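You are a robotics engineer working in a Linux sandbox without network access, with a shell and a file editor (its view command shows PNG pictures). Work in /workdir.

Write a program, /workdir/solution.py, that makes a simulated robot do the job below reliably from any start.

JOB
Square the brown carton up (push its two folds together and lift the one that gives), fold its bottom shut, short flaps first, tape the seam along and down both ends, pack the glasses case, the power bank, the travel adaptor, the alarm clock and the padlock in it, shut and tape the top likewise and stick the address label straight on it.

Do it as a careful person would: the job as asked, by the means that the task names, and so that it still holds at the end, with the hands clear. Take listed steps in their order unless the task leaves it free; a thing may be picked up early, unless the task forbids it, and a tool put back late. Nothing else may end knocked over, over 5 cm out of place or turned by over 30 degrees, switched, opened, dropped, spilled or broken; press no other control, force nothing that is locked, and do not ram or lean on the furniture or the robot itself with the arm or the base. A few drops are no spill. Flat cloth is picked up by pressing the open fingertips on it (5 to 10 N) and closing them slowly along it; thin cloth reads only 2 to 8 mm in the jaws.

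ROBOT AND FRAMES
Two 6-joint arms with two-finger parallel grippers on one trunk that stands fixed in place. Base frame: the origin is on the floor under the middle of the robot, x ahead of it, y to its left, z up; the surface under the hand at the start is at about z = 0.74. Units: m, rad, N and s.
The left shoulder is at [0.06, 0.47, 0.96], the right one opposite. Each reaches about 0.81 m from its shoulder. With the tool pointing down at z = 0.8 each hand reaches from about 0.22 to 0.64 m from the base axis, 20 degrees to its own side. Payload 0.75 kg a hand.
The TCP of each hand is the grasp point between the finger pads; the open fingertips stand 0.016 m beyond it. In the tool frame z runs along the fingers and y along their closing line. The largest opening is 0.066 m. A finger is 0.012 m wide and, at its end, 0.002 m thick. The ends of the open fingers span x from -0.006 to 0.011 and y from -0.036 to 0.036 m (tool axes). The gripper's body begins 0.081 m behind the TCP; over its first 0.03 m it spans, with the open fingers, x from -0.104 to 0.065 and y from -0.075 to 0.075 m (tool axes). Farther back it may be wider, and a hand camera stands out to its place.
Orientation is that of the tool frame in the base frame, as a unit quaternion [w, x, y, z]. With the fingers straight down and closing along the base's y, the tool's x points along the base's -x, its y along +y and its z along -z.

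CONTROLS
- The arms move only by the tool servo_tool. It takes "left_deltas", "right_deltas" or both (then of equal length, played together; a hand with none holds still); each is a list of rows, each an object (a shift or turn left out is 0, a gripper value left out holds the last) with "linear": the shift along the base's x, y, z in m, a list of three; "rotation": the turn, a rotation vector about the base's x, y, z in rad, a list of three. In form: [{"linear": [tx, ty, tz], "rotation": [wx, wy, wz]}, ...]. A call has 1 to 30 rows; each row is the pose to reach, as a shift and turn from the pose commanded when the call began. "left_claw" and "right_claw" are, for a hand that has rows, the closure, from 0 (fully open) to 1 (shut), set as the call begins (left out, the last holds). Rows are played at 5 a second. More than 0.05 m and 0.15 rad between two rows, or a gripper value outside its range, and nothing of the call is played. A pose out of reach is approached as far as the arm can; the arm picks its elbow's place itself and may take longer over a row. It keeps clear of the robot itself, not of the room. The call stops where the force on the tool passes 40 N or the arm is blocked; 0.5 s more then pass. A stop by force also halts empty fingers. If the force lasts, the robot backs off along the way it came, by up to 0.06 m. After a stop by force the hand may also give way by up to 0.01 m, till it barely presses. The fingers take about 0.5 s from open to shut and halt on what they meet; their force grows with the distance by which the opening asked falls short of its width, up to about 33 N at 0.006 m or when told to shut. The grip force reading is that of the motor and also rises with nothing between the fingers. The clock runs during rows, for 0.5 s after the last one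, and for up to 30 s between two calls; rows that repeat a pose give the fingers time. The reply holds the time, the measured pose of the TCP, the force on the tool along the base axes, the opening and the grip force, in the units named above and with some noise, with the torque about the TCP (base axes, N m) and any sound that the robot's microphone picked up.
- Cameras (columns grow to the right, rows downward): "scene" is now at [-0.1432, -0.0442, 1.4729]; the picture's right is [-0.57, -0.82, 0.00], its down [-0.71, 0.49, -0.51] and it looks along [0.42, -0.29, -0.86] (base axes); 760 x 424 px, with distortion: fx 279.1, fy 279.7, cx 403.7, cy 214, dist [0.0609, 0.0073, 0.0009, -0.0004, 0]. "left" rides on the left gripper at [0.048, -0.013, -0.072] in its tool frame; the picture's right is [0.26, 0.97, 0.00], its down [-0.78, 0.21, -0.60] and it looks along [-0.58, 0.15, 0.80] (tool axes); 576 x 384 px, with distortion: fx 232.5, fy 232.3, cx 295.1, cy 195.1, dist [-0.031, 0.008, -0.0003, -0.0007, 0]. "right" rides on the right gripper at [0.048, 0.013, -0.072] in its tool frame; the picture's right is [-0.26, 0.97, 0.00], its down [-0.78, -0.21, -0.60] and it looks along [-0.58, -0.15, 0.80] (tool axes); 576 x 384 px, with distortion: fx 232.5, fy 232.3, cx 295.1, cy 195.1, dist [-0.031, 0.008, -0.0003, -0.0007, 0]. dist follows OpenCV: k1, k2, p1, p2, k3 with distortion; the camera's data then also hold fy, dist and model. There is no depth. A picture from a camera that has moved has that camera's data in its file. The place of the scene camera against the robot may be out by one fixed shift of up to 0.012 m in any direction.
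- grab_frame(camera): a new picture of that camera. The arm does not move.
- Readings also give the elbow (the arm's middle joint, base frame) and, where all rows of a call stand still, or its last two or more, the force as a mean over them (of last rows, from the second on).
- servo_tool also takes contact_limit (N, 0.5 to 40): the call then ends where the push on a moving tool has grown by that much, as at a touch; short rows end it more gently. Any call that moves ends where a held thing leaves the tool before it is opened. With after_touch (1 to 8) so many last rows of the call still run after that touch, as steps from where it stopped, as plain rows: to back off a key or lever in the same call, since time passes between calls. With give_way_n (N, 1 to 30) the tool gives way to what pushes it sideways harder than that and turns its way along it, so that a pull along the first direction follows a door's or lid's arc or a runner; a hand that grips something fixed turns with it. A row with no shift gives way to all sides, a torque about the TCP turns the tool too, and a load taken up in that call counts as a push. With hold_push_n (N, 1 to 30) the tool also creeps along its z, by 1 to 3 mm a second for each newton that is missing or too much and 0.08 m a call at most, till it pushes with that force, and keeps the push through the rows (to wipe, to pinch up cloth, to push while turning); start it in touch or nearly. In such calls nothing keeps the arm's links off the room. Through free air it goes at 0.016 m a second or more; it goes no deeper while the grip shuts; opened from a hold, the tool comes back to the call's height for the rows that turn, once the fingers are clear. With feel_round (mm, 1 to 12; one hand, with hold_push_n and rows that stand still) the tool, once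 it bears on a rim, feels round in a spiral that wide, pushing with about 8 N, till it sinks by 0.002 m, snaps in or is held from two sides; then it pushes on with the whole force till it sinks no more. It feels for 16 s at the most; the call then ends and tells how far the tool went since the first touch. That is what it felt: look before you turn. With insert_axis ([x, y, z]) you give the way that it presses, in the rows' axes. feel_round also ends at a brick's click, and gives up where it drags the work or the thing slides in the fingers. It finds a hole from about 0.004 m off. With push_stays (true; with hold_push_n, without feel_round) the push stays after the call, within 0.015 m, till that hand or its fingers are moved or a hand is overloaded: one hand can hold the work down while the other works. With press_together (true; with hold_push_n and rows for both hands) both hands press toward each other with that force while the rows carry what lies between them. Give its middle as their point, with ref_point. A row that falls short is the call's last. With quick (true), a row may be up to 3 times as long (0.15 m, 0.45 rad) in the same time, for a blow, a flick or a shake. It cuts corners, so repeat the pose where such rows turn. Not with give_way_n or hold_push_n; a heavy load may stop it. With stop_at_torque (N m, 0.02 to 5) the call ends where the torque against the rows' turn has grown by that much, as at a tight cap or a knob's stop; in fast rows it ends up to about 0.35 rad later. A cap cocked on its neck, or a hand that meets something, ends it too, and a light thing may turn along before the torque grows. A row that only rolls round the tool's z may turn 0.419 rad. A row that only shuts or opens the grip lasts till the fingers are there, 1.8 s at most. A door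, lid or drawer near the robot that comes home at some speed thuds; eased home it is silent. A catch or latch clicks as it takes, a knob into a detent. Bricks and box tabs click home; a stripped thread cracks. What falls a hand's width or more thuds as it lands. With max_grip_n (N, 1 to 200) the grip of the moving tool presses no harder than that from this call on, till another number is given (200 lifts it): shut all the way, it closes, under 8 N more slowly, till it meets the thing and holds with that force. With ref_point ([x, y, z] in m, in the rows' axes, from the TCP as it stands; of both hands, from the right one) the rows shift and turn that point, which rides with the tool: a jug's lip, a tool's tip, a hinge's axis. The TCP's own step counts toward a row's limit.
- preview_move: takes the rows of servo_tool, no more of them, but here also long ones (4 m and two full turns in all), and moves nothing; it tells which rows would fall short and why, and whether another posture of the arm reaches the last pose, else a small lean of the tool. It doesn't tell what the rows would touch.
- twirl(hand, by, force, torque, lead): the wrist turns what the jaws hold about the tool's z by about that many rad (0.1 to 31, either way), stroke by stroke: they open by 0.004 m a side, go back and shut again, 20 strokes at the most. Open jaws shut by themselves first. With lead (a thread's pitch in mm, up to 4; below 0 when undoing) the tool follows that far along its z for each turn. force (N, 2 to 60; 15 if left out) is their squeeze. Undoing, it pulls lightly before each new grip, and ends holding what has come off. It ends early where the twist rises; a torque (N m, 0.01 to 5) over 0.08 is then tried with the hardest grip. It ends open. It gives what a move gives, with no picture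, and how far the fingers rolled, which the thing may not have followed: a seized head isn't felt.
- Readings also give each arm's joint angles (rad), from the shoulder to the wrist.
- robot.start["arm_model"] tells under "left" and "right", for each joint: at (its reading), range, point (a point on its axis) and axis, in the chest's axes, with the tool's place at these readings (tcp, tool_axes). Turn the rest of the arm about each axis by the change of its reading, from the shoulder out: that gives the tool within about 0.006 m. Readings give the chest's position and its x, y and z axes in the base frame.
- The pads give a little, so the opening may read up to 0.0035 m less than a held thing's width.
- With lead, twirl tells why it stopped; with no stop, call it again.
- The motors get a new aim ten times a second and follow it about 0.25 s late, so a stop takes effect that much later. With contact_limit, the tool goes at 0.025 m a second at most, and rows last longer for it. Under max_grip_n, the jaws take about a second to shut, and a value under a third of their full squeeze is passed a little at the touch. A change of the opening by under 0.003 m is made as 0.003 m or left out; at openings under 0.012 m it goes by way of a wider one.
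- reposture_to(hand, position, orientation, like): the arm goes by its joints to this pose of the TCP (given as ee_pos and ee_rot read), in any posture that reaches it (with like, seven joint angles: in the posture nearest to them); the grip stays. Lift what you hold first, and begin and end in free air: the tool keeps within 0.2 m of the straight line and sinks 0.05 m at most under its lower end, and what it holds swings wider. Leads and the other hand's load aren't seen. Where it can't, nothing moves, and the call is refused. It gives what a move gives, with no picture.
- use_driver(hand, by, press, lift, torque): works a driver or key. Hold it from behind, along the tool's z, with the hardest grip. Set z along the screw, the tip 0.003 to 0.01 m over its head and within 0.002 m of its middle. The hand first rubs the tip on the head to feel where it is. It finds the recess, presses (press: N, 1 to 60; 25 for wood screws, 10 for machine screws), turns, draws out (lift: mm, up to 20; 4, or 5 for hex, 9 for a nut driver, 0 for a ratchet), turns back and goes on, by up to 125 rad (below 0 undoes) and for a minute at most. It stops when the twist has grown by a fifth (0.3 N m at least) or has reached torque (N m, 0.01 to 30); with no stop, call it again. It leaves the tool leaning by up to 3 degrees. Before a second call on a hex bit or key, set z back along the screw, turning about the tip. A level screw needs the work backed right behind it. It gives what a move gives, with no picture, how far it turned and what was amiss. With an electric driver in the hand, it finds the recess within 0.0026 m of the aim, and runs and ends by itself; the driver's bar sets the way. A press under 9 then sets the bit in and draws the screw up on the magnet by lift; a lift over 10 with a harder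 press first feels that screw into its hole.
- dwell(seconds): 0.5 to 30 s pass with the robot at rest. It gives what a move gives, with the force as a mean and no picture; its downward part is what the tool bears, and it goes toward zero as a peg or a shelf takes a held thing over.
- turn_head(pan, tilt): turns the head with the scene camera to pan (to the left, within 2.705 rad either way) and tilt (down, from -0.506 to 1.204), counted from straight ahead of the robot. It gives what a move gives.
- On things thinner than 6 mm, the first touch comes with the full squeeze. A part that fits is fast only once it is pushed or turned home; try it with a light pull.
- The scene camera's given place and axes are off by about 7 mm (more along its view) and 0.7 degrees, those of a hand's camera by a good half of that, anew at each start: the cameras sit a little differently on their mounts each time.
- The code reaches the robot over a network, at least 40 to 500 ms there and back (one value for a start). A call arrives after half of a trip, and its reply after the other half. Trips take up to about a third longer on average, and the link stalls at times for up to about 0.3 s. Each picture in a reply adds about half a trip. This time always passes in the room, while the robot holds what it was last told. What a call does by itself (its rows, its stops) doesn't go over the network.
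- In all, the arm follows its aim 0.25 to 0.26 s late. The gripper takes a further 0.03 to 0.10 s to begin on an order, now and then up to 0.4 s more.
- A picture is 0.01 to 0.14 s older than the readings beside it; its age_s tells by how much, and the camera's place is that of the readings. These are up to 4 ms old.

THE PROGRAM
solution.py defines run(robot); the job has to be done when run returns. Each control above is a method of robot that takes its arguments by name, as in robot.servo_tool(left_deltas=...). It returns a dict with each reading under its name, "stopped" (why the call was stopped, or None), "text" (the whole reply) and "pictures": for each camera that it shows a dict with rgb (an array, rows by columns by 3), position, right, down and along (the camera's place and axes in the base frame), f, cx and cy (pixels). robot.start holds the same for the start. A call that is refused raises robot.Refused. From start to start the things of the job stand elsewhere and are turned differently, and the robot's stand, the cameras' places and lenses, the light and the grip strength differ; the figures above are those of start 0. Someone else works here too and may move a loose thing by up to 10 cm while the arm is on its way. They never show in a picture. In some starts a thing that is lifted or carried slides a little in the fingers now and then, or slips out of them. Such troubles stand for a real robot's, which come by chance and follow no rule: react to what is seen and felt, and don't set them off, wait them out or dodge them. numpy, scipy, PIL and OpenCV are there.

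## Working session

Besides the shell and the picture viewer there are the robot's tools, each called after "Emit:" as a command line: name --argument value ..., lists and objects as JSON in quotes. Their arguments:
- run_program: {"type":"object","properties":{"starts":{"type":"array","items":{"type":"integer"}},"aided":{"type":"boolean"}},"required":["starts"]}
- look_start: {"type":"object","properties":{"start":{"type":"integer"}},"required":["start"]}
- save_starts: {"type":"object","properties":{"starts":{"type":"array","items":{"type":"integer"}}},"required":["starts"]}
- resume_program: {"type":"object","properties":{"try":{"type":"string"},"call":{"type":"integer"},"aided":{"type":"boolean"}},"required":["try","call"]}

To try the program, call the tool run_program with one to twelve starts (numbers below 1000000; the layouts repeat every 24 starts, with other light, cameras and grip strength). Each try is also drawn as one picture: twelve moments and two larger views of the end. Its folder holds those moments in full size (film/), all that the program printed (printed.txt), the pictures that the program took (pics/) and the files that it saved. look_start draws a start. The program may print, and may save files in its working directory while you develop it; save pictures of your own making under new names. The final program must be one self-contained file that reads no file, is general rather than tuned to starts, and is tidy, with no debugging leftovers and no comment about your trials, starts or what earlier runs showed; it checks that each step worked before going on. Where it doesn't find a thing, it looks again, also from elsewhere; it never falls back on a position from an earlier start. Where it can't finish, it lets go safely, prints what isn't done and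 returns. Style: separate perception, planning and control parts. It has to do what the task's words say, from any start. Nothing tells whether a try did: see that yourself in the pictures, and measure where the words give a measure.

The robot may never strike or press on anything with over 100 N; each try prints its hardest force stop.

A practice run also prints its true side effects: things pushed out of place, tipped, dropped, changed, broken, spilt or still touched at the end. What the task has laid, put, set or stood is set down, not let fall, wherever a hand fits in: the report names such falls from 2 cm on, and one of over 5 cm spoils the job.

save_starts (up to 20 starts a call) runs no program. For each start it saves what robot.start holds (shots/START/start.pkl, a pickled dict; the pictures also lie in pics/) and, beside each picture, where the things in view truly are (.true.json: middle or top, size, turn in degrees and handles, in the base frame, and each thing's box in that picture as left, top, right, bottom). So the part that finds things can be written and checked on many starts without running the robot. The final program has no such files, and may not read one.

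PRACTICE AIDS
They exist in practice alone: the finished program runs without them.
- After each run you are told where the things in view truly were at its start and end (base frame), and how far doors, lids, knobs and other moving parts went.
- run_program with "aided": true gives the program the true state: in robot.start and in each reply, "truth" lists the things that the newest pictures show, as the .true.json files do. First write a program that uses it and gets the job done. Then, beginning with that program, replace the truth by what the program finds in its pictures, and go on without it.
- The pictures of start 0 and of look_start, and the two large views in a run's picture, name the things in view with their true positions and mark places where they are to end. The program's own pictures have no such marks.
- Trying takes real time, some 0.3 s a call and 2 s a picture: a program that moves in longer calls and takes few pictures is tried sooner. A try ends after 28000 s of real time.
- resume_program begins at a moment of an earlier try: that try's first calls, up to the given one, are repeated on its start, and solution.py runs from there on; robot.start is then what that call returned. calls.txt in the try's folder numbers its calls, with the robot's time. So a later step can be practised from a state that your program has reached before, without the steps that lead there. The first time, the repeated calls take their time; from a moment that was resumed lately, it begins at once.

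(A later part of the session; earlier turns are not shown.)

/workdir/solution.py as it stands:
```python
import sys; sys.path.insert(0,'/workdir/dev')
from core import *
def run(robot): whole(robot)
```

```bash
cd /workdir; cat src/60_job.py src/62_erecting.py
```

```text
# ======================================================================== the job: getting ready, moving things

def succeeds(step, *arguments, **options):
    with suppress(Trouble):
        step(*arguments, **options)
        return True
    return False


class Preparation:
    """The first steps: look round, calibrate, and make room for the carton."""

    def __init__(self, robot):
        self.rig = Rig(robot)
        self.bench = Bench(self.rig)
        self.plan = {}                 # for each stage of the work, the stage and its site
        self.misses = dict.fromkeys(ITEMS, 0)      # how often in a row the taking of each item was begun in vain

    @property
    def carton(self):
        return self.bench.places['carton']

    def attempt(self, step, *arguments, tries=5):
        """Do a step; after trouble, let go and do it again. Every step begins by looking at how things stand."""
        for _ in range(tries):
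            try:
                return step(*arguments)
            except Failure:
                raise
            except Exception as trouble:
                print(f'{step.__name__}: {trouble}')
                self.let_go()
        raise Failure(f'{step.__name__} does not succeed')

    def repeat(self, step, *arguments):
        """Attempt a step that moves an item, for as long as it finds one to move."""
        if all(self.attempt(step, *arguments, tries=7) for _ in range(5 * len(ITEMS))):
            raise Failure('the items do not get to their places')

    def let_go(self):
        """Stop pushing, put back what the hands hold and take them clear."""
        for _ in range(4):
            succeeds(self.rig.press, left=ZERO, right=ZERO)
            free = [side for side in SIDES if succeeds(self.free_hand, side)]
            if [side for side in free if succeeds(self.park, side)] == list(SIDES):
                return
        raise Failure('the hands do not get clear')

    def park(self, side):
        self.withdraw(side)
        self.rig.reposture(side, AWAY)

    def free_hand(self, side):
        arm = self.rig.arms[side]
        if arm.opening < 0.008:
            arm.empty()
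        if arm.taken:
            self.set_down(side, *arm.taken)
        else:
            self.rig.grip(side, closure_for(arm.opening + 0.013), max_grip_n=200)
            succeeds(self.rig.back_off, side)

    def give_up(self):
        """Lower what could not be put back until it rests on something, and let go of it there."""
        for side, arm in self.rig.arms.items():
            if arm.taken:
                succeeds(self.rig.move, 0.03, contact_limit=12, **{side: shifted(arm.aim, (arm.taken[2][-1][0] - arm.aim[0]) * Z)})
                arm.empty()
        with suppress(Failure):
            self.let_go()

    def withdraw(self, *sides):
        """Take the hands out of the scene camera's view."""
        for side in sides or SIDES:
            self.rig.travel(side, AWAY, claw=0)

    def look_round(self):
        rig, bench = self.rig, self.bench
        rig.blocks.update(unknown=Block(BASE, (0, 2), (-2, 2), (0, 0.84)), card=Block(BASE, (0.66, 2), (-2, 2), (0, 1.02)))
        for side, arm in rig.arms.items():
            rig.reposture(side, arm.posture - vec(0, 0.08, 0, 0, 0, 0))
        self.withdraw()
        for pan, tilt in ((-0.25, 0.85), (0.1, 0.95), (-0.6, 0.9), (-0.25, 0.85)):
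            rig.call('turn_head', pan=pan, tilt=tilt)
            view = bench.look()
            if bench.table is None:
                bench.table = find_table(view)
            missing = bench.survey(view)
            if not missing and pan == -0.25:
                del rig.blocks['unknown']
                return
        raise Trouble('not found: ' + ', '.join(missing))

    def calibrate(self):
        rig, bench = self.rig, self.bench
        scene = bench.look()
        bench.survey(scene)
        items = np.mean([bench.places[name].at(0, 0, TABLE_Z) for name in ITEMS], 0)
        targets = {'left': (items + self.carton.at(0, 0.1, TABLE_Z)) / 2, 'right': self.carton.at(0, 0, TABLE_Z)}
        rig.blocks['unknown'] = Block(BASE, (0, 2), (-2, 2), (0, 0.82))
        hands = {side: [] for side in SIDES}
        for side in SIDES:
            for posture in calibration_postures(rig.look(side), targets[side], bench.blocks()):
                rig.travel(side, posture)
                hands[side].append(rig.look(side))
            self.withdraw(side)
        del rig.blocks['unknown']
        if not bench.calibrate(scene, hands):
            raise Trouble('the cameras do not agree')
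        bench.survey(bench.look())
        self.plan = plan_sites(bench.table, bench.fixed_blocks(), self.carton, bench.places['label'])

    def look_closer(self, side, target, facing, distances, slant=57):
        """A hand camera's picture of a point on a surface that faces this way."""
        rig = self.rig
        rig.travel(side, viewing_postures(rig.look(side), target, facing, distances, self.bench.blocks(), slant)[0])
        view = self.bench.look(side)
        self.withdraw(side)
        return view

    def seek(self, name, view):
        """Note where a thing lies on the table. If the overview does not show it, the hands' cameras look round."""
        bench = self.bench
        for side, x, y in ((None, 0, 0), ('right', 0.55, -0.45), ('left', 0.55, 0.1), ('right', 0.4, -0.8)):
            frame = bench.refind(name, self.look_closer(side, vec(x, y, TABLE_Z), Z, (0.3, 0.45), 35) if side else view)
            if frame and self.rig.blocks['carton'].distance(frame.at(0, 0, TABLE_Z + 0.08)) > 0:
                return bench.note(name, frame)
        raise Trouble(f'the {name} is not to be seen')

    def relocate(self, *names):
        """Look for things with the arms out of the way."""
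        self.withdraw()
        view = self.bench.look()
        for name in names:
            self.seek(name, view)

    def home_in(self, side, name, hold):
        """Bring a hand over an item, guided by its camera; gives the item's frame."""
        rig, bench, frame = self.rig, self.bench, self.bench.places[name]
        symmetry = 360 / len(holds(name, True))
        rig.travel(side, frame.pose(grasping(*hold[:3], 0, 0.07)), [frame.pose(grasping(*hold))], claw=0)
        for look in range(4):
            seen = bench.find(name, bench.look(side), frame)
            if seen is None and (look or self.misses[name] > 1):
                break
            if seen is None:
                raise Trouble(f'the {name} is not under the hand')
            seen = Frame(seen.x, seen.y, frame.yaw + wrap(seen.yaw - frame.yaw, symmetry))
            bench.note(name, seen)
            (distance, angle), frame = frame.gap(seen), seen
            if distance > 0.03 or angle > 35:
                raise Trouble(f'the {name} is not where it was')
            if look and distance < 0.005 and angle < 6:
                break
            rig.move(**{side: frame.pose(grasping(*hold[:3], 0, 0.055))}, claws={side: closure_for(ITEMS[name].width + 0.018)})
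        return frame

    def take(self, side, name, hold):
        """Grasp an item and lift it a little."""
        rig, arm = self.rig, self.rig.arms[side]
        self.misses[name] += 1
        frame = self.home_in(side, name, hold)
        grasp = frame.pose(grasping(*hold))
        rig.move(0.05, **{side: frame.pose(grasping(*hold, 0.04))})
        grasp = shifted(grasp, np.clip(arm.aim[0] - arm.pose[0], -0.005, (0.005, 0.005, 0)))
        rig.move(0.05, **{side: grasp})
        if arm.pose[0][2] > grasp[0][2] + 0.014:
            raise Trouble(f'the fingers do not get down beside the {name}')
        rig.grip(side, 1, 5, max_grip_n=200)
        if not ITEMS[name].width - 0.018 < arm.opening < MAX_OPENING - 0.003:
            raise Trouble(f'the fingers missed the {name}')
        self.misses[name] = 0
        block = item_block(name, frame)
        points = frame.world(np.outer(block.centre[0] + vec(-1, 0, 1) * (block.half[0] - 0.02), X) + (TABLE_Z + 0.025) * Z)
        arm.held = np.c_[(points - grasp[0]) @ grasp[1], np.full(3, 0.025)]
        arm.taken = name, frame, from_above(grasp)
        self.bench.note(name, None)
        rig.move(0.08, **{side: shifted(grasp, 0.055 * Z)})

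    def release(self, side):
        arm = self.rig.arms[side]
        if arm.opening < 0.008:
            raise Trouble(f'the {arm.taken[0]} slipped out')
        self.rig.grip(side, closure_for(arm.opening + 0.016))
        arm.empty()

    def set_down(self, side, name, frame, way):
        """Put what a hand holds on the table."""
        self.rig.travel(side, way[0], way[1:], margin=0.01)
        self.rig.move(0.06, **{side: way[1:]})
        self.release(side)
        self.bench.note(name, frame)
        self.rig.move(0.1, **{side: shifted(way[-1], 0.06 * unit(Z - way[-1][1][:, 2]))})

    def carry(self, name, wanted, by_stages=True):
        """Bring an item to one of the spots that are wanted, or at least to the other hand; whether there was a way."""
        bench = self.bench
        if self.nudge(name):
            return True
        move = plan_move(name, bench.places[name], wanted, bench.in_view(), bench.table, bench.blocks(*ITEMS),
                         bench.loose_blocks(name), by_stages)
        if move:
            self.withdraw(SIDES[move.side == 'left'])
            self.take(move.side, name, move.hold)
            self.set_down(move.side, name, move.spot, from_above(move.spot.pose(grasping(*move.hold))))
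        return bool(move)

    def nudge(self, name):
        """Push an item that is hard to grasp, or was missed twice, to a better place; whether that was done."""
        rig, bench = self.rig, self.bench
        frame, fixed, loose = bench.places[name], bench.blocks(*ITEMS), bench.loose_blocks(name)
        ease = -0.4 if self.misses[name] > 1 else ease_of_taking(name, frame, fixed, loose)
        plan = ease < 0.1 and plan_push(name, frame, bench.table, fixed, loose, ease + 0.4)
        if plan:
            _, side, (above, start, end), downward = plan
            self.misses[name] = 0
            self.withdraw(SIDES[side == 'left'])
            rig.travel(side, above, [start, end], claw=1, margin=0.015)
            rig.move(0.04, **{side: start})
            rig.press(**{side: -downward * Z})
            rig.arms[side].push = downward * (0.5 * unit(end[0] - start[0]) - Z)
            rig.move(0.04, **{side: end})
            rig.press(**{side: ZERO})
            rig.move(0.06, **{side: shifted(end, 0.01 * unit(start[0] - end[0]) + 0.05 * Z)})
        return bool(plan)

    def for_packing(self, name, spots, carton):
        """Which spots let the right hand take an item for packing while the carton stands open in this frame."""
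        blocks = self.bench.blocks('carton', name) + [open_carton_block(carton)]
        return rate_holds('right', name, holds(name, True), spots, self.bench.table, blocks) > 0.7

    def flat_slide(self):
        return plan_flat_slide(self.carton, self.plan['square'][1], self.bench.table, self.bench.fixed_blocks())

    def make_room(self):
        """Move the items that lie where the carton or the arms will pass."""
        swept = [stage.swept(site) for stage, site in self.plan.values()]
        swept += [np.c_[frame.world(FLAT_PRINT), np.full(len(FLAT_PRINT), 0.01)]
                  for frames, _ in self.flat_slide() for frame in frames]
        self.repeat(self.clear_next, np.concatenate(swept + [gun_stage().swept(self.bench.places['gun'])]))

    def clear_next(self, swept):
        """Move the easiest of the items that lie in the way, or that the carton would cut off; whether there was one."""
        self.relocate(*ITEMS)
        places, fixed = self.bench.places, self.bench.fixed_blocks()
        later = fixed + [open_carton_block(self.plan['pack'][1])]
        to_push = [name for name in ITEMS if ease_of_taking(name, places[name], fixed, []) < 0.1]
        swept = np.vstack([swept] + [np.r_[places[name].at(0, 0, TABLE_Z), 0.12] for name in to_push])
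        in_the_way = [name for name in ITEMS if not out_of_the_way(name, places[name].numbers[None], swept)[0]
                      or ease_of_taking(name, places[name], later, []) < 0.2]
        if in_the_way and not any(self.put_aside(name, swept) for name in self.easiest_first(in_the_way)):
            raise Trouble('there is no way to move the ' + ', '.join(in_the_way))
        return bool(in_the_way)

    def put_aside(self, name, swept):
        """Carry an item out of the way, if possible to where it can be packed from; whether there was a way."""
        by_left = rate_holds('left', name, plain_holds(name), SPOTS, self.bench.table, self.bench.blocks(name)) > 0.7
        wanted = np.maximum(3.0 * by_left, 4.0 * self.for_packing(name, SPOTS, self.plan['pack'][1]))
        wanted *= self.bench.in_view(open_carton_block(self.plan['pack'][1]))
        return self.carry(name, wanted * out_of_the_way(name, SPOTS, swept + (0, 0, 0, 0.01)))

    def easiest_first(self, names):
        """Among items that are as easy to take, those on the left come first, since the others are handed across."""
        places, fixed = self.bench.places, self.bench.blocks(*ITEMS)
        return sorted(names, key=lambda name: -places[name].y - ease_of_taking(name, places[name], fixed, self.bench.loose_blocks(name)))


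# ======================================================================== the job: erecting the carton

class Erecting(Preparation):
    """From the flat carton to a square tube that stands on the flaps of its top."""

    def suits(self, stage, enough=0.5, leniency=0.0):
        """Whether the carton lies well enough for a stage of the work."""
        stage, site = self.plan[stage]
        here, best = stage.rate(np.array([self.carton.numbers, site.numbers]), self.bench.table, self.bench.fixed_blocks(), -9)
        return here > min(enough, best - 0.3) - leniency

    def find_lying(self, shears=(2, 20, 40, 60, 80, 100, 125), slides=(0, -0.03)):
        """Look at the lying tube; gives its shear."""
        guesses = [(*self.carton.moved(u=u).numbers, shear) for shear in shears for u in slides]
        return self.bench.fit_carton(lying_carton, guesses, (0.02, 0.02, 6, 12))[0]

    def find_flat(self):
        self.withdraw()
        frame = self.bench.find('carton', self.bench.look(), self.carton)
        if frame is None:
            raise Trouble('the flat carton is not to be seen')
        self.bench.note('carton', frame, lying_carton(frame, 2))

    def slide_flat(self):
        """Slide the flat carton to where both hands can work on its folds."""
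        rig = self.rig
        for leniency in (0, 0, 0, 0.2, 0.4, 0.6):
            self.find_flat()
            if self.suits('square', 0.7, leniency):
                return
            frames, hands = self.flat_slide()[0]
            ways = {side: [frame.pose(pose) for frame in frames] for side, pose in hands.items()}
            for side, way in ways.items():
                rig.travel(side, shifted(way[0], 0.04 * Z), way, claw=0)
            rig.move(0.05, **{side: way[0] for side, way in ways.items()})
            rig.press(**dict.fromkeys(ways, -12 / len(ways) * Z))
            for side, way in ways.items():
                rig.arms[side].push = rig.arms[side].push + 4 / len(ways) * unit(way[-1][0] - way[0][0])
            rig.move(0.06, 0.25, **ways)
            rig.press(**dict.fromkeys(ways, ZERO))
            self.bench.note('carton', frames[-1], lying_carton(frames[-1], 2))
            rig.move(0.1, **{side: shifted(way[-1], 0.05 * Z) for side, way in ways.items()})
        raise Trouble('the flat carton does not slide into place')

    def square(self):
        """Open the tube, and bend it past square until its creases have given enough for it to stay open."""
        effort = 1.0
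        for _ in range(5):
            self.withdraw()
            shear = self.find_lying()
            if shear > 80:
                return
            if shear > 50 and not self.suits('square', 0):
                self.shift(self.plan['square'][1], partial(beside_lying, shear))
            elif self.raise_fold(shear, effort):
                self.overbend()
            else:
                effort += 0.15
        raise Trouble('the carton does not stay square')

    def raise_fold(self, shear, effort):
        """Push the folds together and lift the one that gives; whether the tube opened."""
        rig, frame = self.rig, self.carton
        steps = [(shear, np.interp(shear, *np.array(SQUARING).T[:2]), 0)] + [step for step in SQUARING if step[0] > shear + 3]
        rising = frame.poses(raising_fold(step[0]) for step in steps)
        low, outside, beside = frame.poses([at_low_fold(), at_low_fold(0.02), at_rising_fold(shear, 0.02)])
        rig.travel('right', shifted(beside, 0.04 * Z), rising, claw=1)
        rig.travel('left', shifted(outside, 0.04 * Z), [low], claw=1)
        rig.left.push = -3 * Z
        rig.move(0.05, left=outside, right=beside)
        rig.move(0.03, left=low, right=rising[0])
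        for (angle, together, down), last in zip(steps, steps[:1] + steps):
            together *= effort if angle < 20 else 1
            rig.left.push, rig.right.push = -together * frame.U - 3 * Z, together * frame.U - down * Z
            rig.move(0.05, left=low, right=frame.poses(raising_fold(a) for a in np.linspace(last[0], angle, 4)[1:]))
            if angle == 25 and self.find_lying((2, angle)) < 12:
                self.let_go()
                return False
        rig.left.push = ZERO
        rig.move(0.04, left=frame.pose(LEFT_ASIDE))
        return True

    def overbend(self):
        """Hold the tube far past square while its creases give, and let it come back slowly."""
        rig = self.rig
        self.find_lying((110, 125), (-0.03, -0.06))
        frame = self.carton
        rig.right.push = 2 * frame.U - 7 * Z
        rig.move(0.03, right=frame.poses(at_rising_fold(angle) for angle in (125, 129, 133)))
        rig.wait(20)
        rig.right.push = -2 * Z
        rig.move(0.025, right=frame.poses(at_rising_fold(angle) for angle in (130, 120, 110)))
        rig.right.push = ZERO
        rig.move(0.015, right=frame.poses([at_rising_fold(100), at_rising_fold(90), at_rising_fold(90, 0.04)]))
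        rig.move(0.08, right=shifted(rig.right.aim, 0.03 * Z))
        self.bench.note('carton', frame, lying_carton(frame, 60) + lying_carton(frame, 105))

    def shift(self, goal, hold):
        """Slide the carton to a frame between the open hands, with a hold(end, gap)."""
        frames = plan_slide(self.carton, goal, FOOTPRINT, self.bench.table, self.bench.fixed_blocks())
        self.squeeze(frames, [hold] * len(frames), 8)

    def squeeze(self, frames, holds, force, lift=0.0, first=None):
        """Take the carton between the open hands and carry it through frames, each with its hold(end, gap)."""
        rig, first = self.rig, first or holds[0]
        ways = {side: [frame.pose(hold(end, 0)) for frame, hold in zip(frames, holds)] for side, end in END_OF.items()}
        for side, end in END_OF.items():
            rig.travel(side, frames[0].pose(first(end, 0.035)), ways[side], claw=0)
        rig.move(0.04, **{side: frames[0].pose(first(end, 0)) for side, end in END_OF.items()})
        rig.press(**{side: lift * Z - force * end * frames[0].U for side, end in END_OF.items()})
        for number, frame in enumerate(frames):
            rig.left.push, rig.right.push = lift * Z - force * frame.U, lift * Z + force * frame.U
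            rig.move(0.05, **{side: way[number] for side, way in ways.items()})
        rig.blocks['carton'].frame = self.bench.places['carton'] = frames[-1]
        rig.press(left=ZERO, right=ZERO)
        rig.move(0.04, **{side: frames[-1].pose(holds[-1](end, 0.035)) for side, end in END_OF.items()})

    def find_tube(self):
        """Look at the open tube; gives its shear, and whether it stands on its end."""
        def shape(frame, shear, stands):
            return standing_carton(frame, HIGH_TOP, shear=shear) if stands > 0.5 else lying_carton(frame, shear)

        self.withdraw()
        guesses = [(*self.carton.numbers, *rest) for rest in ((90, 1), (100, 0), (75, 0))]
        shear, stands = self.bench.fit_carton(shape, guesses, (0.02, 0.02, 6, 12, 1e-3))
        return shear, stands > 0.5

    def tumble(self, start, goal, steps, hold, body, force, first=None):
        """Turn the carton between the open hands on its way to a frame; whether the arms had a way to."""
        rating, frames, steps = plan_turn(start, goal, steps, hold, body, self.bench.fixed_blocks())
        if rating < -0.5:
            return False
        self.squeeze(frames, [partial(hold, *step) for step in steps], force, 0.6, first)
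        return True

    def stand_up(self):
        """Squeeze the square tube between the open hands and turn it onto its end."""
        for _ in range(5):
            shear, stands = self.find_tube()
            if stands:
                return
            if shear < 75:
                self.square()
            elif not self.tumble(self.carton.moved(u=-0.12 * cos(shear)), self.plan['stand up'][1], STANDING_UP, standing_up,
                               lambda angle: TUBE_HULL @ turn(Y, -angle), 10, partial(standing_up, 0, 0.84)):
                self.shift(self.plan['square'][1].moved(u=-0.04), partial(beside_lying, shear))
        raise Trouble('the carton does not stand up')
```

```bash
cd /workdir; cat src/64_shutting.py src/65_gun.py src/66_taping.py src/68_packing.py src/70_labelling.py src/90_run.py
```

```text
# ======================================================================== the job: shutting an end

# the flaps' angles (near, left, far, right): open, with the long flaps sprung halfway back, and shut
OPEN, FOLDED, SHUT = (0, 0, 0, 0), (40, 82, 40, 82), (90, 90, 90, 90)
HOLDING_DOWN = 16                      # the push that keeps all four flaps shut


class Shutting(Erecting):
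    """Folds the four flaps at the carton's upper end, whose height is `top`, and keeps them held down."""

    def find_standing(self, top, *expected):
        """Look at the standing carton, whose flaps are expected at one of these sets of angles; gives the angles."""
        return self.bench.fit_carton(lambda frame, shear, *flaps: standing_carton(frame, top, flaps, shear),
                                     [(*self.carton.numbers, 90, *flaps) for flaps in expected],
                                     (0.02, 0.02, 6, 3, 8, 8, 8, 8))[1:]

    def bring(self, stage, top, *expected):
        """Slide the standing carton to where a stage of the work can be done; gives the flaps' angles."""
        site, aim = self.plan[stage][1], None
        for leniency in (0, 0.1, 0.2, 0.3, 0.6, 1.0):
            self.withdraw()
            flaps = self.find_standing(top, *expected)
            if self.suits(stage, 0.5, leniency):
                return flaps
            lag = np.clip(aim.numbers - self.carton.numbers, (-0.012, -0.012, -4), (0.012, 0.012, 4)) if aim else 0
            aim, hold = plan_shift(top, self.carton, Frame(*(site.numbers + lag)), self.bench.table, self.bench.fixed_blocks())
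            self.shift(aim, hold)
        raise Trouble('the carton does not slide into place')

    def fold_flaps(self, top, stage):
        """Fold the flaps in until they keep their order, with the short ones under the long ones."""
        for _ in range(5):
            near, left, far, right = self.bring(stage, top, OPEN, (0, 55, 0, 55), (0, 78, 40, 78), FOLDED)
            if far < 22:
                self.fold_short_flaps(top, left, right)
                self.pin_short_flaps(top)
                self.find_standing(top, (near, 90, far, 90))
                self.fold_far_flap(top, far)
            elif near < 22:
                self.fold_near_flap(top, near)
            else:
                return
        raise Trouble('the flaps do not stay folded')

    def fold_short_flaps(self, top, *angles):
        """Fold both short flaps at once. The right one is overbent and let go, the left one stays held."""
        rig, frame = self.rig, self.carton
        runs = {side: np.linspace(first, last, 8) for side, first, last in zip(SIDES, angles, (97, 118))}
        ways = {side: frame.poses(on_short_flap(end, angle, top) for angle in runs[side]) for side, end in END_OF.items()}
        for side, end in END_OF.items():
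            rig.travel(side, frame.pose(on_short_flap(end, runs[side][0], top, 0.035)), ways[side], claw=0)
        rig.move(0.05, **{side: way[0] for side, way in ways.items()})
        for number in range(1, 8):
            for side, end in END_OF.items():
                rig.arms[side].push = -6 * flap_axes(end * frame.U, runs[side][number])[1]
            rig.move(0.05, **{side: way[number] for side, way in ways.items()})
        rig.wait(5)
        rig.right.push, rig.left.push = ZERO, -5 * Z
        rig.move(0.06, left=ways['left'][-1], right=frame.poses(
            [on_short_flap(-1, 95, top), on_short_flap(-1, 70, top), on_short_flap(-1, 70, top, 0.03),
             shifted(on_short_flap(-1, 70, top, 0.03), 0.05 * Z - 0.04 * Y)]))

    def pin_short_flaps(self, top):
        """Hold both short flaps flat with the right hand alone."""
        rig = self.rig
        self.find_standing(top, (0, 97, 0, 70))
        frame = self.carton
        rig.travel('right', frame.pose(fork(top, 0.12, -0.02)), [frame.pose(fork(top, 0))], margin=0.01)
        rig.move(0.06, right=frame.pose(fork(top, 0.04, -0.012)))
        rig.right.push = -3 * Z
        rig.move(0.03, right=frame.poses([fork(top, 0, -0.012), fork(top, 0)]))
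        rig.right.push, rig.left.push = -5 * Z, ZERO
        aside = shifted(on_short_flap(1, 90, top, 0.025), 0.11 * Y)
        rig.move(0.05, left=frame.poses([on_short_flap(1, 90, top, 0.015), aside]), right=frame.pose(fork(top, -0.004)))

    def pinch(self, side, angle, top):
        """Take the left corner of the far (+1) or near (-1) flap."""
        rig, frame = self.rig, self.carton
        rig.travel('left', frame.pose(pinching(side, angle, top, 0.165)),
                   frame.poses(pinching(side, a, top) for a in (angle, 50, 78)), claw=0.4, margin=0.015)
        rig.move(0.05, left=frame.pose(pinching(side, angle, top)))
        rig.grip('left', 1, 6, max_grip_n=20)

    def swing(self, side, angles, top, thrust):
        """Fold a pinched flap; the thrust toward its crease keeps the carton from sliding."""
        for angle in angles:
            along, out = flap_axes(side * self.carton.W, angle)
            self.rig.left.push = -6 * out - thrust * cos(angle) * along
            self.rig.move(0.03, left=self.carton.pose(pinching(side, angle, top)))

    def let_flap_go(self, side, top):
        """Let a pinched flap spring back between the open jaws, once its crease has given."""
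        rig = self.rig
        rig.wait(4)
        rig.left.push = rig.left.push / 2
        rig.grip('left', 0.75, 3)
        rig.left.push = ZERO
        rig.move(0.05, left=self.carton.poses([pinching(side, 60, top), pinching(side, 45, top), pinching(side, 45, top, 0.165)]))

    def fold_far_flap(self, top, angle):
        """Fold the far flap over the short ones, which the right hand holds down until it covers them."""
        rig = self.rig
        self.pinch(1, angle, top)
        self.swing(1, np.linspace(angle, 48, 5)[1:], top, 9)
        rig.right.push = ZERO
        rig.move(0.08, right=self.carton.poses([fork(top, 0.05), shifted(fork(top, 0.14), -0.03 * X),
                                                shifted(fork(top, 0.14, -0.12), -0.03 * X)]))
        self.swing(1, (64, 78), top, 8)
        self.let_flap_go(1, top)

    def fold_near_flap(self, top, angle):
        self.pinch(-1, angle, top)
        self.rig.press(4, left=-12 * Z)
        self.swing(-1, angle + (78 - angle) * vec(0.13, 0.28, 0.45, 0.7, 1), top, 13)
        self.let_flap_go(-1, top)

    def hold_shut(self, top, stage):
        """Press the near flap down with the right hand, then both long flaps with the left, which stays on them."""
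        rig = self.rig
        near, _, far, _ = self.bring(stage, top, FOLDED, SHUT)
        frame = self.carton
        rig.travel('right', frame.pose(pressing_near_flap(near, top, 0.04)), [frame.pose(pressing_near_flap(90, top))], claw=0)
        rig.move(0.05, right=frame.pose(pressing_near_flap(near, top)))
        for angle in np.linspace(near, 90, 4)[1:]:
            rig.right.push = -3 * flap_axes(-frame.W, angle)[1] - 5 * Z
            rig.move(0.04, right=frame.pose(pressing_near_flap(angle, top)))
        rig.press(2, right=-14 * Z)
        far = self.find_standing(top, (90, 90, far, 90))[2]
        frame, way = self.carton, self.carton.poses(holding_way(top, far))
        rig.travel('left', way[0], way[1:], claw=0, margin=0.015)
        rig.move(0.05, left=way[1:3])
        for angle in np.linspace(far, 90, 4)[1:]:
            rig.left.push = -6 * flap_axes(frame.W, angle)[1] - 1.5 * Z
            rig.move(0.04, left=frame.pose(straddling(angle, top)))
        rig.press(6, left=-HOLDING_DOWN * Z)
        rig.right.push = ZERO
        rig.move(0.06, right=shifted(rig.right.aim, 0.08 * Z - 0.04 * frame.W))
        self.withdraw('right')
        self.find_standing(top, SHUT)


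# ======================================================================== the job: handling the tape gun

class GunHandling(Shutting):
    """Takes the tape gun and puts it back, also after it has slipped out of the fingers."""

    def __init__(self, robot):
        super().__init__(robot)
        self.gun_home = None           # where the gun was taken from, until it is seen to lie there again

    def take_gun(self):
        rig, bench, arm = self.rig, self.bench, self.rig.right
        frame = bench.find('gun', bench.look())
        if frame is None:
            raise Trouble('the tape gun is not to be seen')
        bench.note('gun', frame)
        rig.travel('right', frame.pose(at_gun(back=0.08)), [frame.pose(at_gun())], claw=0)
        rig.move(0.08, right=frame.pose(at_gun(back=0.06)))
        seen = bench.find('gun', bench.look('right'), frame)
        if seen is None or frame.gap(seen)[0] > 0.02 or frame.gap(seen)[1] > 10:
            raise Trouble('the tape gun is not where it was')
        grasp = seen.pose(at_gun())
        rig.move(0.05, right=[seen.pose(at_gun(back=0.03)), grasp])
        rig.grip('right', 1, 6, max_grip_n=200)
        if not 0.014 < arm.opening < 0.028:
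            raise Trouble('the fingers missed the tape gun')
        hand = gun_in_hand(GUN_DROOP)
        arm.load, arm.held = (GUN_MASS, (GUN_CENTRE - GUN_GRIP) @ hand), gun_balls()
        arm.push_point = (ROLLER - GUN_GRIP) @ hand
        self.gun_home = self.gun_home or seen
        arm.taken = 'gun', self.gun_home, from_above(self.gun_home.pose(at_gun(GUN_DROOP)))
        bench.note('gun', None)
        rig.move(0.06, right=shifted(grasp, 0.06 * Z))

    def swing_gun(self, goal):
        """Turn the gun round where a slip would let it fall only a little way, and onto its right side."""
        for posture in plan_swing(self.rig.right.posture, goal, self.rig.gap('right'), self.bench.table):
            self.rig.travel('right', posture, margin=0.015)

    def set_down(self, side, name, frame, way):
        if name == 'gun':
            self.swing_gun(way[0])
        super().set_down(side, name, frame, way)

    def pick_up_gun(self):
        """Lift the fallen gun by its handle, in a grip so light that it turns and hangs, and lay it down the right way."""
        rig, bench, arm = self.rig, self.bench, self.rig.right
        frame, rest, blocks = bench.places['gun'], bench.gun_rest, bench.blocks('gun', 'gun handle')
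        x, (above, _, grasp, *lift) = plan_pickup(frame, rest, blocks)
        way = laying_gun(x, grasp[1][:, 1] @ frame.R @ GUN_RESTS[rest][0])
        spot = plan_gun_spot(way, self.gun_home, bench.table, blocks)
        rig.travel('right', above, [grasp, *lift], claw=0, margin=0.015)
        succeeds(rig.move, 0.03, contact_limit=14, right=grasp)
        rig.grip('right', 1, 7, max_grip_n=12)
        if not 0.014 < arm.opening < 0.045:
            raise Trouble('the fingers missed the tape gun')
        arm.taken, arm.load = ('gun', frame, from_above(grasp)), (GUN_MASS, ZERO)
        bench.note('gun', None)
        rig.move(0.06, right=lift)
        rig.grip('right', 1, max_grip_n=200)
        arm.taken, arm.held, bench.gun_rest = ('gun', spot, spot.poses(way)), hanging_balls(x), 'side'
        self.set_down('right', *arm.taken)

    def gun_is_home(self):
        distance, angle = self.bench.places['gun'].gap(self.gun_home)
        return self.bench.gun_rest == 'side' and distance < 0.03 and angle < 18

    def return_gun(self):
        """See that the gun lies where it was taken from; after a slip, take it there."""
        bench = self.bench
        for _ in range(5):
            if self.gun_home is None:
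                return
            self.relocate('gun')
            if not self.gun_is_home():
                self.seek('gun', self.look_closer('right', bench.places['gun'].at(-0.02, 0, GUN_Z), Z, (0.26, 0.4), 28))
            way = bench.places['gun'].poses([at_gun(back=0.08), at_gun(), shifted(at_gun(), 0.06 * Z)])
            if self.gun_is_home():
                self.gun_home = None
            elif bench.gun_rest == 'side' and min(rate_motion('right', way, bench.blocks('gun', 'gun handle'))) > 0.3:
                self.take_gun()
                self.set_down('right', *self.rig.right.taken)
            else:
                self.pick_up_gun()
        raise Trouble('the tape gun does not get back to its place')
# ======================================================================== the job: taping an end

HAND_OVER = 9                                      # the place of the seam at which the left hand makes way for the gun
Line = namedtuple('Line', 'frame top')             # the seam, placed as the hand with the gun has to aim for it


class Taping(GunHandling):
    """Tapes the seam while the left hand holds the flaps down."""

    def sight(self, top):
        """Rest the roller on the near flap and see how it stands to the seam."""
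        rig, arm, beside = self.rig, self.rig.right, self.carton.moved(w=-0.04)
        above = beside.pose(taping(-0.1, 0.05, 15, top))
        self.swing_gun(above)
        rig.travel('right', above, self.carton.poses(taping_way(top)), margin=0.015)
        arm.push = -3.5 * Z
        rig.move(0.03, right=beside.pose(taping(-0.1, 0.01, 15, top)))
        view, (p, R) = self.bench.look(), arm.pose
        felt = p + R @ arm.push_point
        seam, roller = find_seam(view, self.carton, top), find_roller(view, felt, R @ gun_in_hand(GUN_DROOP).T, top)
        arm.push = ZERO
        rig.move(0.06, right=beside.pose(taping(-0.1, 0.04, 15, top)))
        if roller is None:
            raise Trouble('the roller is not to be made out')
        self.bench.note('carton', seam, standing_carton(seam, top, SHUT))
        error = felt - roller
        return Line(Frame(*(seam.origin + error)[:2], seam.yaw), top + error[2])

    def roll(self, line, steps):
        """Take the roller through steps; the left hand pushes the other way, so that the carton stays."""
        rig = self.rig
        for u, height, tilt, along, up in steps:
            rig.right.push, rig.left.push = along * line.frame.U + up * Z, rig.left.push * Z - 0.7 * along * line.frame.U
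            rig.move(0.03 if along or up else 0.05, 0.4, right=line.frame.pose(taping(u, height, tilt, line.top)), left=rig.left.aim)

    def stick(self, line, place, tries):
        """Press the tape on at a place, if need be harder and a little aside; tells whether it was heard to unwind."""
        for aside, harder in ((0, 1), (0, 1.35), (0.007, 1.3), (-0.007, 1.3), (0.013, 1.3), (-0.013, 1.3))[:tries]:
            trial = Line(line.frame.moved(w=aside), line.top)
            if aside:
                self.roll(trial, [place * (1, 1, 1, -0.3, -0.3)])
            self.roll(trial, [place * (1, 1, 1, harder, harder)])
            if self.rig.heard('rip'):
                return True
        return False

    def make_way(self, top):
        """Shift the left hand to the carton's far left corner, out of the gun's way."""
        rig = self.rig
        rig.press(left=ZERO)
        rig.move(0.06, left=shifted(rig.left.aim, 0.025 * Z + 0.02 * self.carton.U))
        rig.move(0.06, claws={'left': 0.8}, left=self.carton.poses([anchoring(top, 0.02), anchoring(top)]))
        rig.press(3, left=-12 * Z)

    def lay_strip(self, line, top, numbers):
        """Lay one strip of tape over these places of the seam, and cut it off."""
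        taken = []
        self.rig.sounds.clear()
        for number in numbers:
            if len(taken) == number == HAND_OVER and not any(taken[2:]):
                raise Trouble('the tape does not take')
            if number == max(HAND_OVER, numbers[0]):
                self.make_way(top)
            self.roll(line, TAPE_LEADS.get(number, ()) if taken else tape_lead(number))
            taken_along = number in (1, len(SEAM) - 1) and taken and taken[-1]
            taken.append(self.stick(line, TAPE_PLACES[number], 4 if taken_along or sum(taken) > 3 else 6))
        self.roll(line, tape_cut(numbers[-1]))

    def find_bare(self, top):
        """The places of the shut carton's seam that have no tape; the right hand looks at the wall on its side."""
        frame, scene = self.carton, self.bench.look()
        hand = self.look_closer('right', frame.at(0, -HALF_U, top - 0.02), -frame.U, (0.18, 0.3))
        return [number for number in range(len(SEAM)) if not shows_tape(hand if number < 2 else scene, frame, top, number)]

    def tape_shut(self, top, stage):
        """Hold the flaps shut and tape them, then go over whatever the pictures show bare."""
        rig = self.rig
        for passes_left in reversed(range(4)):
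            self.withdraw()
            near, _, far, _ = self.find_standing(top, FOLDED, SHUT)
            bare = range(len(SEAM)) if min(near, far) < 75 else self.find_bare(top)
            if not bare:
                return
            if not passes_left:
                raise Trouble('the seam stays partly bare')
            self.return_gun()
            self.hold_shut(top, stage)
            self.take_gun()
            line = self.sight(top)
            for strip in np.split(bare, 1 + np.flatnonzero(np.diff(bare) > 1)):
                self.lay_strip(line, top, strip)
            rig.press(left=ZERO)
            rig.move(0.06, left=shifted(rig.left.aim, 0.04 * Z + 0.06 * self.carton.U))
            self.set_down('right', *rig.right.taken)


# ======================================================================== the job: turning the carton over, packing

class Packing(Taping):
    """Turns the carton onto its taped bottom and puts the items in."""

    def __init__(self, robot):
        super().__init__(robot)
        self.packed = set()
        self.on_the_way = set()        # what was carried toward the carton, but left the fingers too soon

    def find_turned(self):
        """How far the carton has been turned over. Its outline is the same every way up, so the tape has to tell."""
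        self.withdraw()
        self.find_standing(HIGH_TOP, SHUT)
        view = self.bench.look()
        for angle in (0, 90):
            if sum(shows_tape(view, self.carton, HIGH_TOP, number, angle) for number in range(2, 14)) > 4:
                return angle
        return 180

    def turn_over(self):
        """Squeeze the carton between the open hands and turn it onto its bottom."""
        for _ in range(5):
            angle = self.find_turned()
            if angle == 180:
                return
            if angle == 0:
                self.bring('turn over', HIGH_TOP, SHUT)
            steps = TURNING_OVER if angle == 0 else ((90, 0.84), (90, 0.88)) + TURNING_OVER[5:]
            if not self.tumble(self.carton.moved(w=-0.05 * sin(angle)), self.plan['pack'][1], steps, turning_over,
                             lambda angle: HALF_SHUT_HULL @ turn(Y, angle), 11):
                self.shift(self.plan['turn over'][1], partial(beside_standing, HIGH_TOP))
        raise Trouble('the carton does not turn over')

    def stow(self, name):
        """Put an item into the carton, if the right hand can take it where it lies; whether it could."""
        rig, bench, way = self.rig, self.bench, self.carton.poses(stowing(name))
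        rating, hold = max((rate_hold_here('right', name, hold, bench.places[name], bench.blocks(*ITEMS),
                                           bench.loose_blocks(name)), hold) for hold in holds(name, True))
        if rating <= 0 or self.misses[name] > 1:
            return False
        self.withdraw('left')
        self.take('right', name, hold)
        self.on_the_way.add(name)
        rig.travel('right', way[0], way[1:])
        rig.move(0.1, right=way[1:3])
        rig.move(0.04, right=way[3])
        self.release('right')
        self.packed.add(name)
        self.on_the_way.remove(name)
        rig.move(0.1, right=way[2::-1])
        return True

    def hand_across(self, name, by_stages=True):
        return self.carry(name, 4.0 * self.for_packing(name, SPOTS, self.carton), by_stages)

    def find_outside(self):
        """The items that lie outside the carton."""
        if self.on_the_way:
            view = self.look_closer('right', self.carton.at(0, 0, FLOOR), Z, (0.3, 0.4), 15)
            for name in self.on_the_way:
                if shows_inside(view, name, self.carton) and (self.misses[name] or not self.shows_outside(name)):
                    self.packed.add(name)
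            self.on_the_way -= self.packed
        waiting = [name for name in ITEMS if name not in self.packed]
        self.relocate(*waiting)
        return waiting

    def shows_outside(self, name):
        frame = self.bench.find(name, self.bench.look())
        return frame and self.rig.blocks['carton'].distance(frame.at(0, 0, LOW_TOP)) > 0

    def pack_next(self):
        """Bring on the first item that waits or, if that has no way, another; whether one was waiting."""
        self.bring('pack', LOW_TOP, OPEN)
        waiting = self.find_outside()
        if waiting and not (self.stow(waiting[0]) or self.hand_across(waiting[0], False) or any(map(self.stow, waiting[1:]))
                            or any(map(self.hand_across, self.easiest_first(waiting)))):
            raise Trouble('there is no way to pack the ' + ', '.join(waiting))
        return bool(waiting)

    def pack(self):
        self.repeat(self.pack_next)


# ======================================================================== the job: the label

class Labelling(Packing):
    """Peels the label off its feeder and sticks it on the shut top."""

    def find_stuck_label(self):
        """The label's frame on the carton's top, or None."""
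        self.withdraw()
        self.find_standing(LOW_TOP, SHUT)
        label = find_label(self.bench.look(), LOW_TOP, self.bench.area(self.carton, 0.17))
        return label if label and self.rig.blocks['carton'].distance(label.at(0, 0, LOW_TOP)) < 0.01 else None

    def peel(self, skew):
        rig, bench = self.rig, self.bench
        self.relocate('label')
        frame = bench.places['label']
        way = frame.poses(peeling(skew))
        rig.travel('left', way[-1], way, claw=0.5, margin=0.012)
        seen = bench.find('label', bench.look('left'), frame)
        if seen and frame.gap(seen)[0] > 0.025:
            raise Trouble('the label is not where it was')
        above, before, pinch, lifted = (seen or frame).poses(peeling(skew))
        rig.move(0.08, left=above)
        rig.move(0.04, left=[before, pinch])
        rig.grip('left', 1, 6, max_grip_n=200)
        rig.move(0.05, left=lifted)
        if shows_label(bench.look('left'), frame):
            raise Trouble('the label stays on its feeder')
        rig.left.held = label_balls(skew)

    def lay(self, skew):
        """Lay the label down, far end first. The right hand pins it while the left comes off its glue."""
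        rig, frame = self.rig, self.carton
        way, pin = frame.poses(laying(skew)), LABEL_SPOT.at(0.015, 0, 0)
        rig.travel('left', way[0], way[1:] + frame.poses(leaving_label(skew)), margin=0.015)
        rig.left.empty()
        rig.move(0.03, left=way[1:])
        rig.travel('right', frame.pose(dabbing(pin, 0.04)), [frame.pose(dabbing(pin))], claw=1, margin=0.012)
        rig.move(0.04, right=frame.pose(dabbing(pin)))
        rig.press(2, right=-10 * Z)
        rig.grip('left', 0.88, 5)
        rig.move(0.02, left=frame.poses(leaving_label(skew)))
        rig.right.push = ZERO
        rig.move(0.05, right=frame.pose(dabbing(pin, 0.04)))

    def dab(self, label):
        """Press the label on, spot by spot."""
        rig, frame = self.rig, self.carton
        points = [frame.local(label.at(w, u, 0)) for u in (-0.025, 0.025) for w in np.sign(u) * np.linspace(-0.056, 0.056, 7)]
        rig.travel('right', frame.pose(dabbing(points[0], 0.04)), [frame.pose(dabbing(point)) for point in points], claw=1)
        for point in points:
            rig.move(0.06, right=frame.poses([dabbing(point, 0.015), dabbing(point)]))
            rig.press(2, right=-8 * Z)
            rig.right.push = ZERO
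            rig.move(0.06, right=frame.pose(dabbing(point, 0.015)))

    def stick_label(self):
        if self.find_stuck_label() is None:
            self.bring('label', LOW_TOP, SHUT)
            self.peel(self.plan['label'][0].skew)
            self.lay(self.plan['label'][0].skew)
        self.dab(self.find_stuck_label() or Frame(*self.carton.world(LABEL_SPOT.origin)[:2], self.carton.yaw + LABEL_SPOT.yaw))
        label = self.find_stuck_label()
        if label is None:
            raise Trouble('the label is not on the carton')
        if abs(wrap(label.yaw - self.carton.yaw, 90)) > 8:
            raise Trouble('the label sits askew')


# ======================================================================== the job as a whole

def job_steps(job):
    return (('find the things', job.look_round),
            ('calibrate', job.calibrate),
            ('make room', job.make_room),
            ('slide the flat carton into reach', job.slide_flat),
            ('square the carton up', job.square),
            ('stand it up', job.stand_up),
            ('fold the bottom', job.fold_flaps, HIGH_TOP, 'shut bottom'),
            ('tape the bottom', job.tape_shut, HIGH_TOP, 'tape bottom'),
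            ('check the tape gun', job.return_gun),
            ('turn the carton over', job.turn_over),
            ('pack the items', job.pack),
            ('fold the top', job.fold_flaps, LOW_TOP, 'shut top'),
            ('tape the top', job.tape_shut, LOW_TOP, 'tape top'),
            ('stick the label on', job.stick_label),
            ('put the tape gun back', job.return_gun))


def run(robot):
    job = Labelling(robot)
    steps = job_steps(job)
    for number, (_, *step) in enumerate(steps):
        try:
            job.attempt(*step)
        except Exception:
            job.give_up()
            print('Not done: ' + ', '.join(what for what, *_ in steps[number:]))
            return
    print('Done.')
```

```bash
cd /workdir; dev/build; awk 'length>130 {print FILENAME": "FNR": "length}' src/*.py; echo; awk 'length>120' solution.py | wc -l; python3 -m pyflakes solution.py 2>&1 | head; python3 -m pycodestyle --max-line-length=130 solution.py 2>&1 | head -20; cat dev/core.py | head -150; ls runs/139_start3023 runs/119_start27
```

```text
src/30_camera.py: 306: 136
src/44_sites.py: 245: 134
src/44_sites.py: 246: 150
src/46_moving_items.py: 48: 131
src/55_bench.py: 50: 133
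src/60_job.py: 67: 131
src/60_job.py: 265: 137
src/66_taping.py: 34: 133

72
python3.13: No module named pyflakes
python3.13: No module named pycodestyle
"dev access to the src parts, with logging and resume"
import glob,os,sys,pickle,time
import numpy as np
np.set_printoptions(precision=4,suppress=True,linewidth=160)
for _f in sorted(glob.glob('/workdir/src/*.py')): exec(compile(open(_f).read(),_f,'exec'))
exec(compile(open('/workdir/dev/hooks.py').read(),'/workdir/dev/hooks.py','exec'))
runs/119_start27:
calls.txt
film
film.png
pics
printed.txt
solution.py

runs/139_start3023:
calls.txt
film
film.png
log.txt
my
pics
printed.txt
solution.py
st
```

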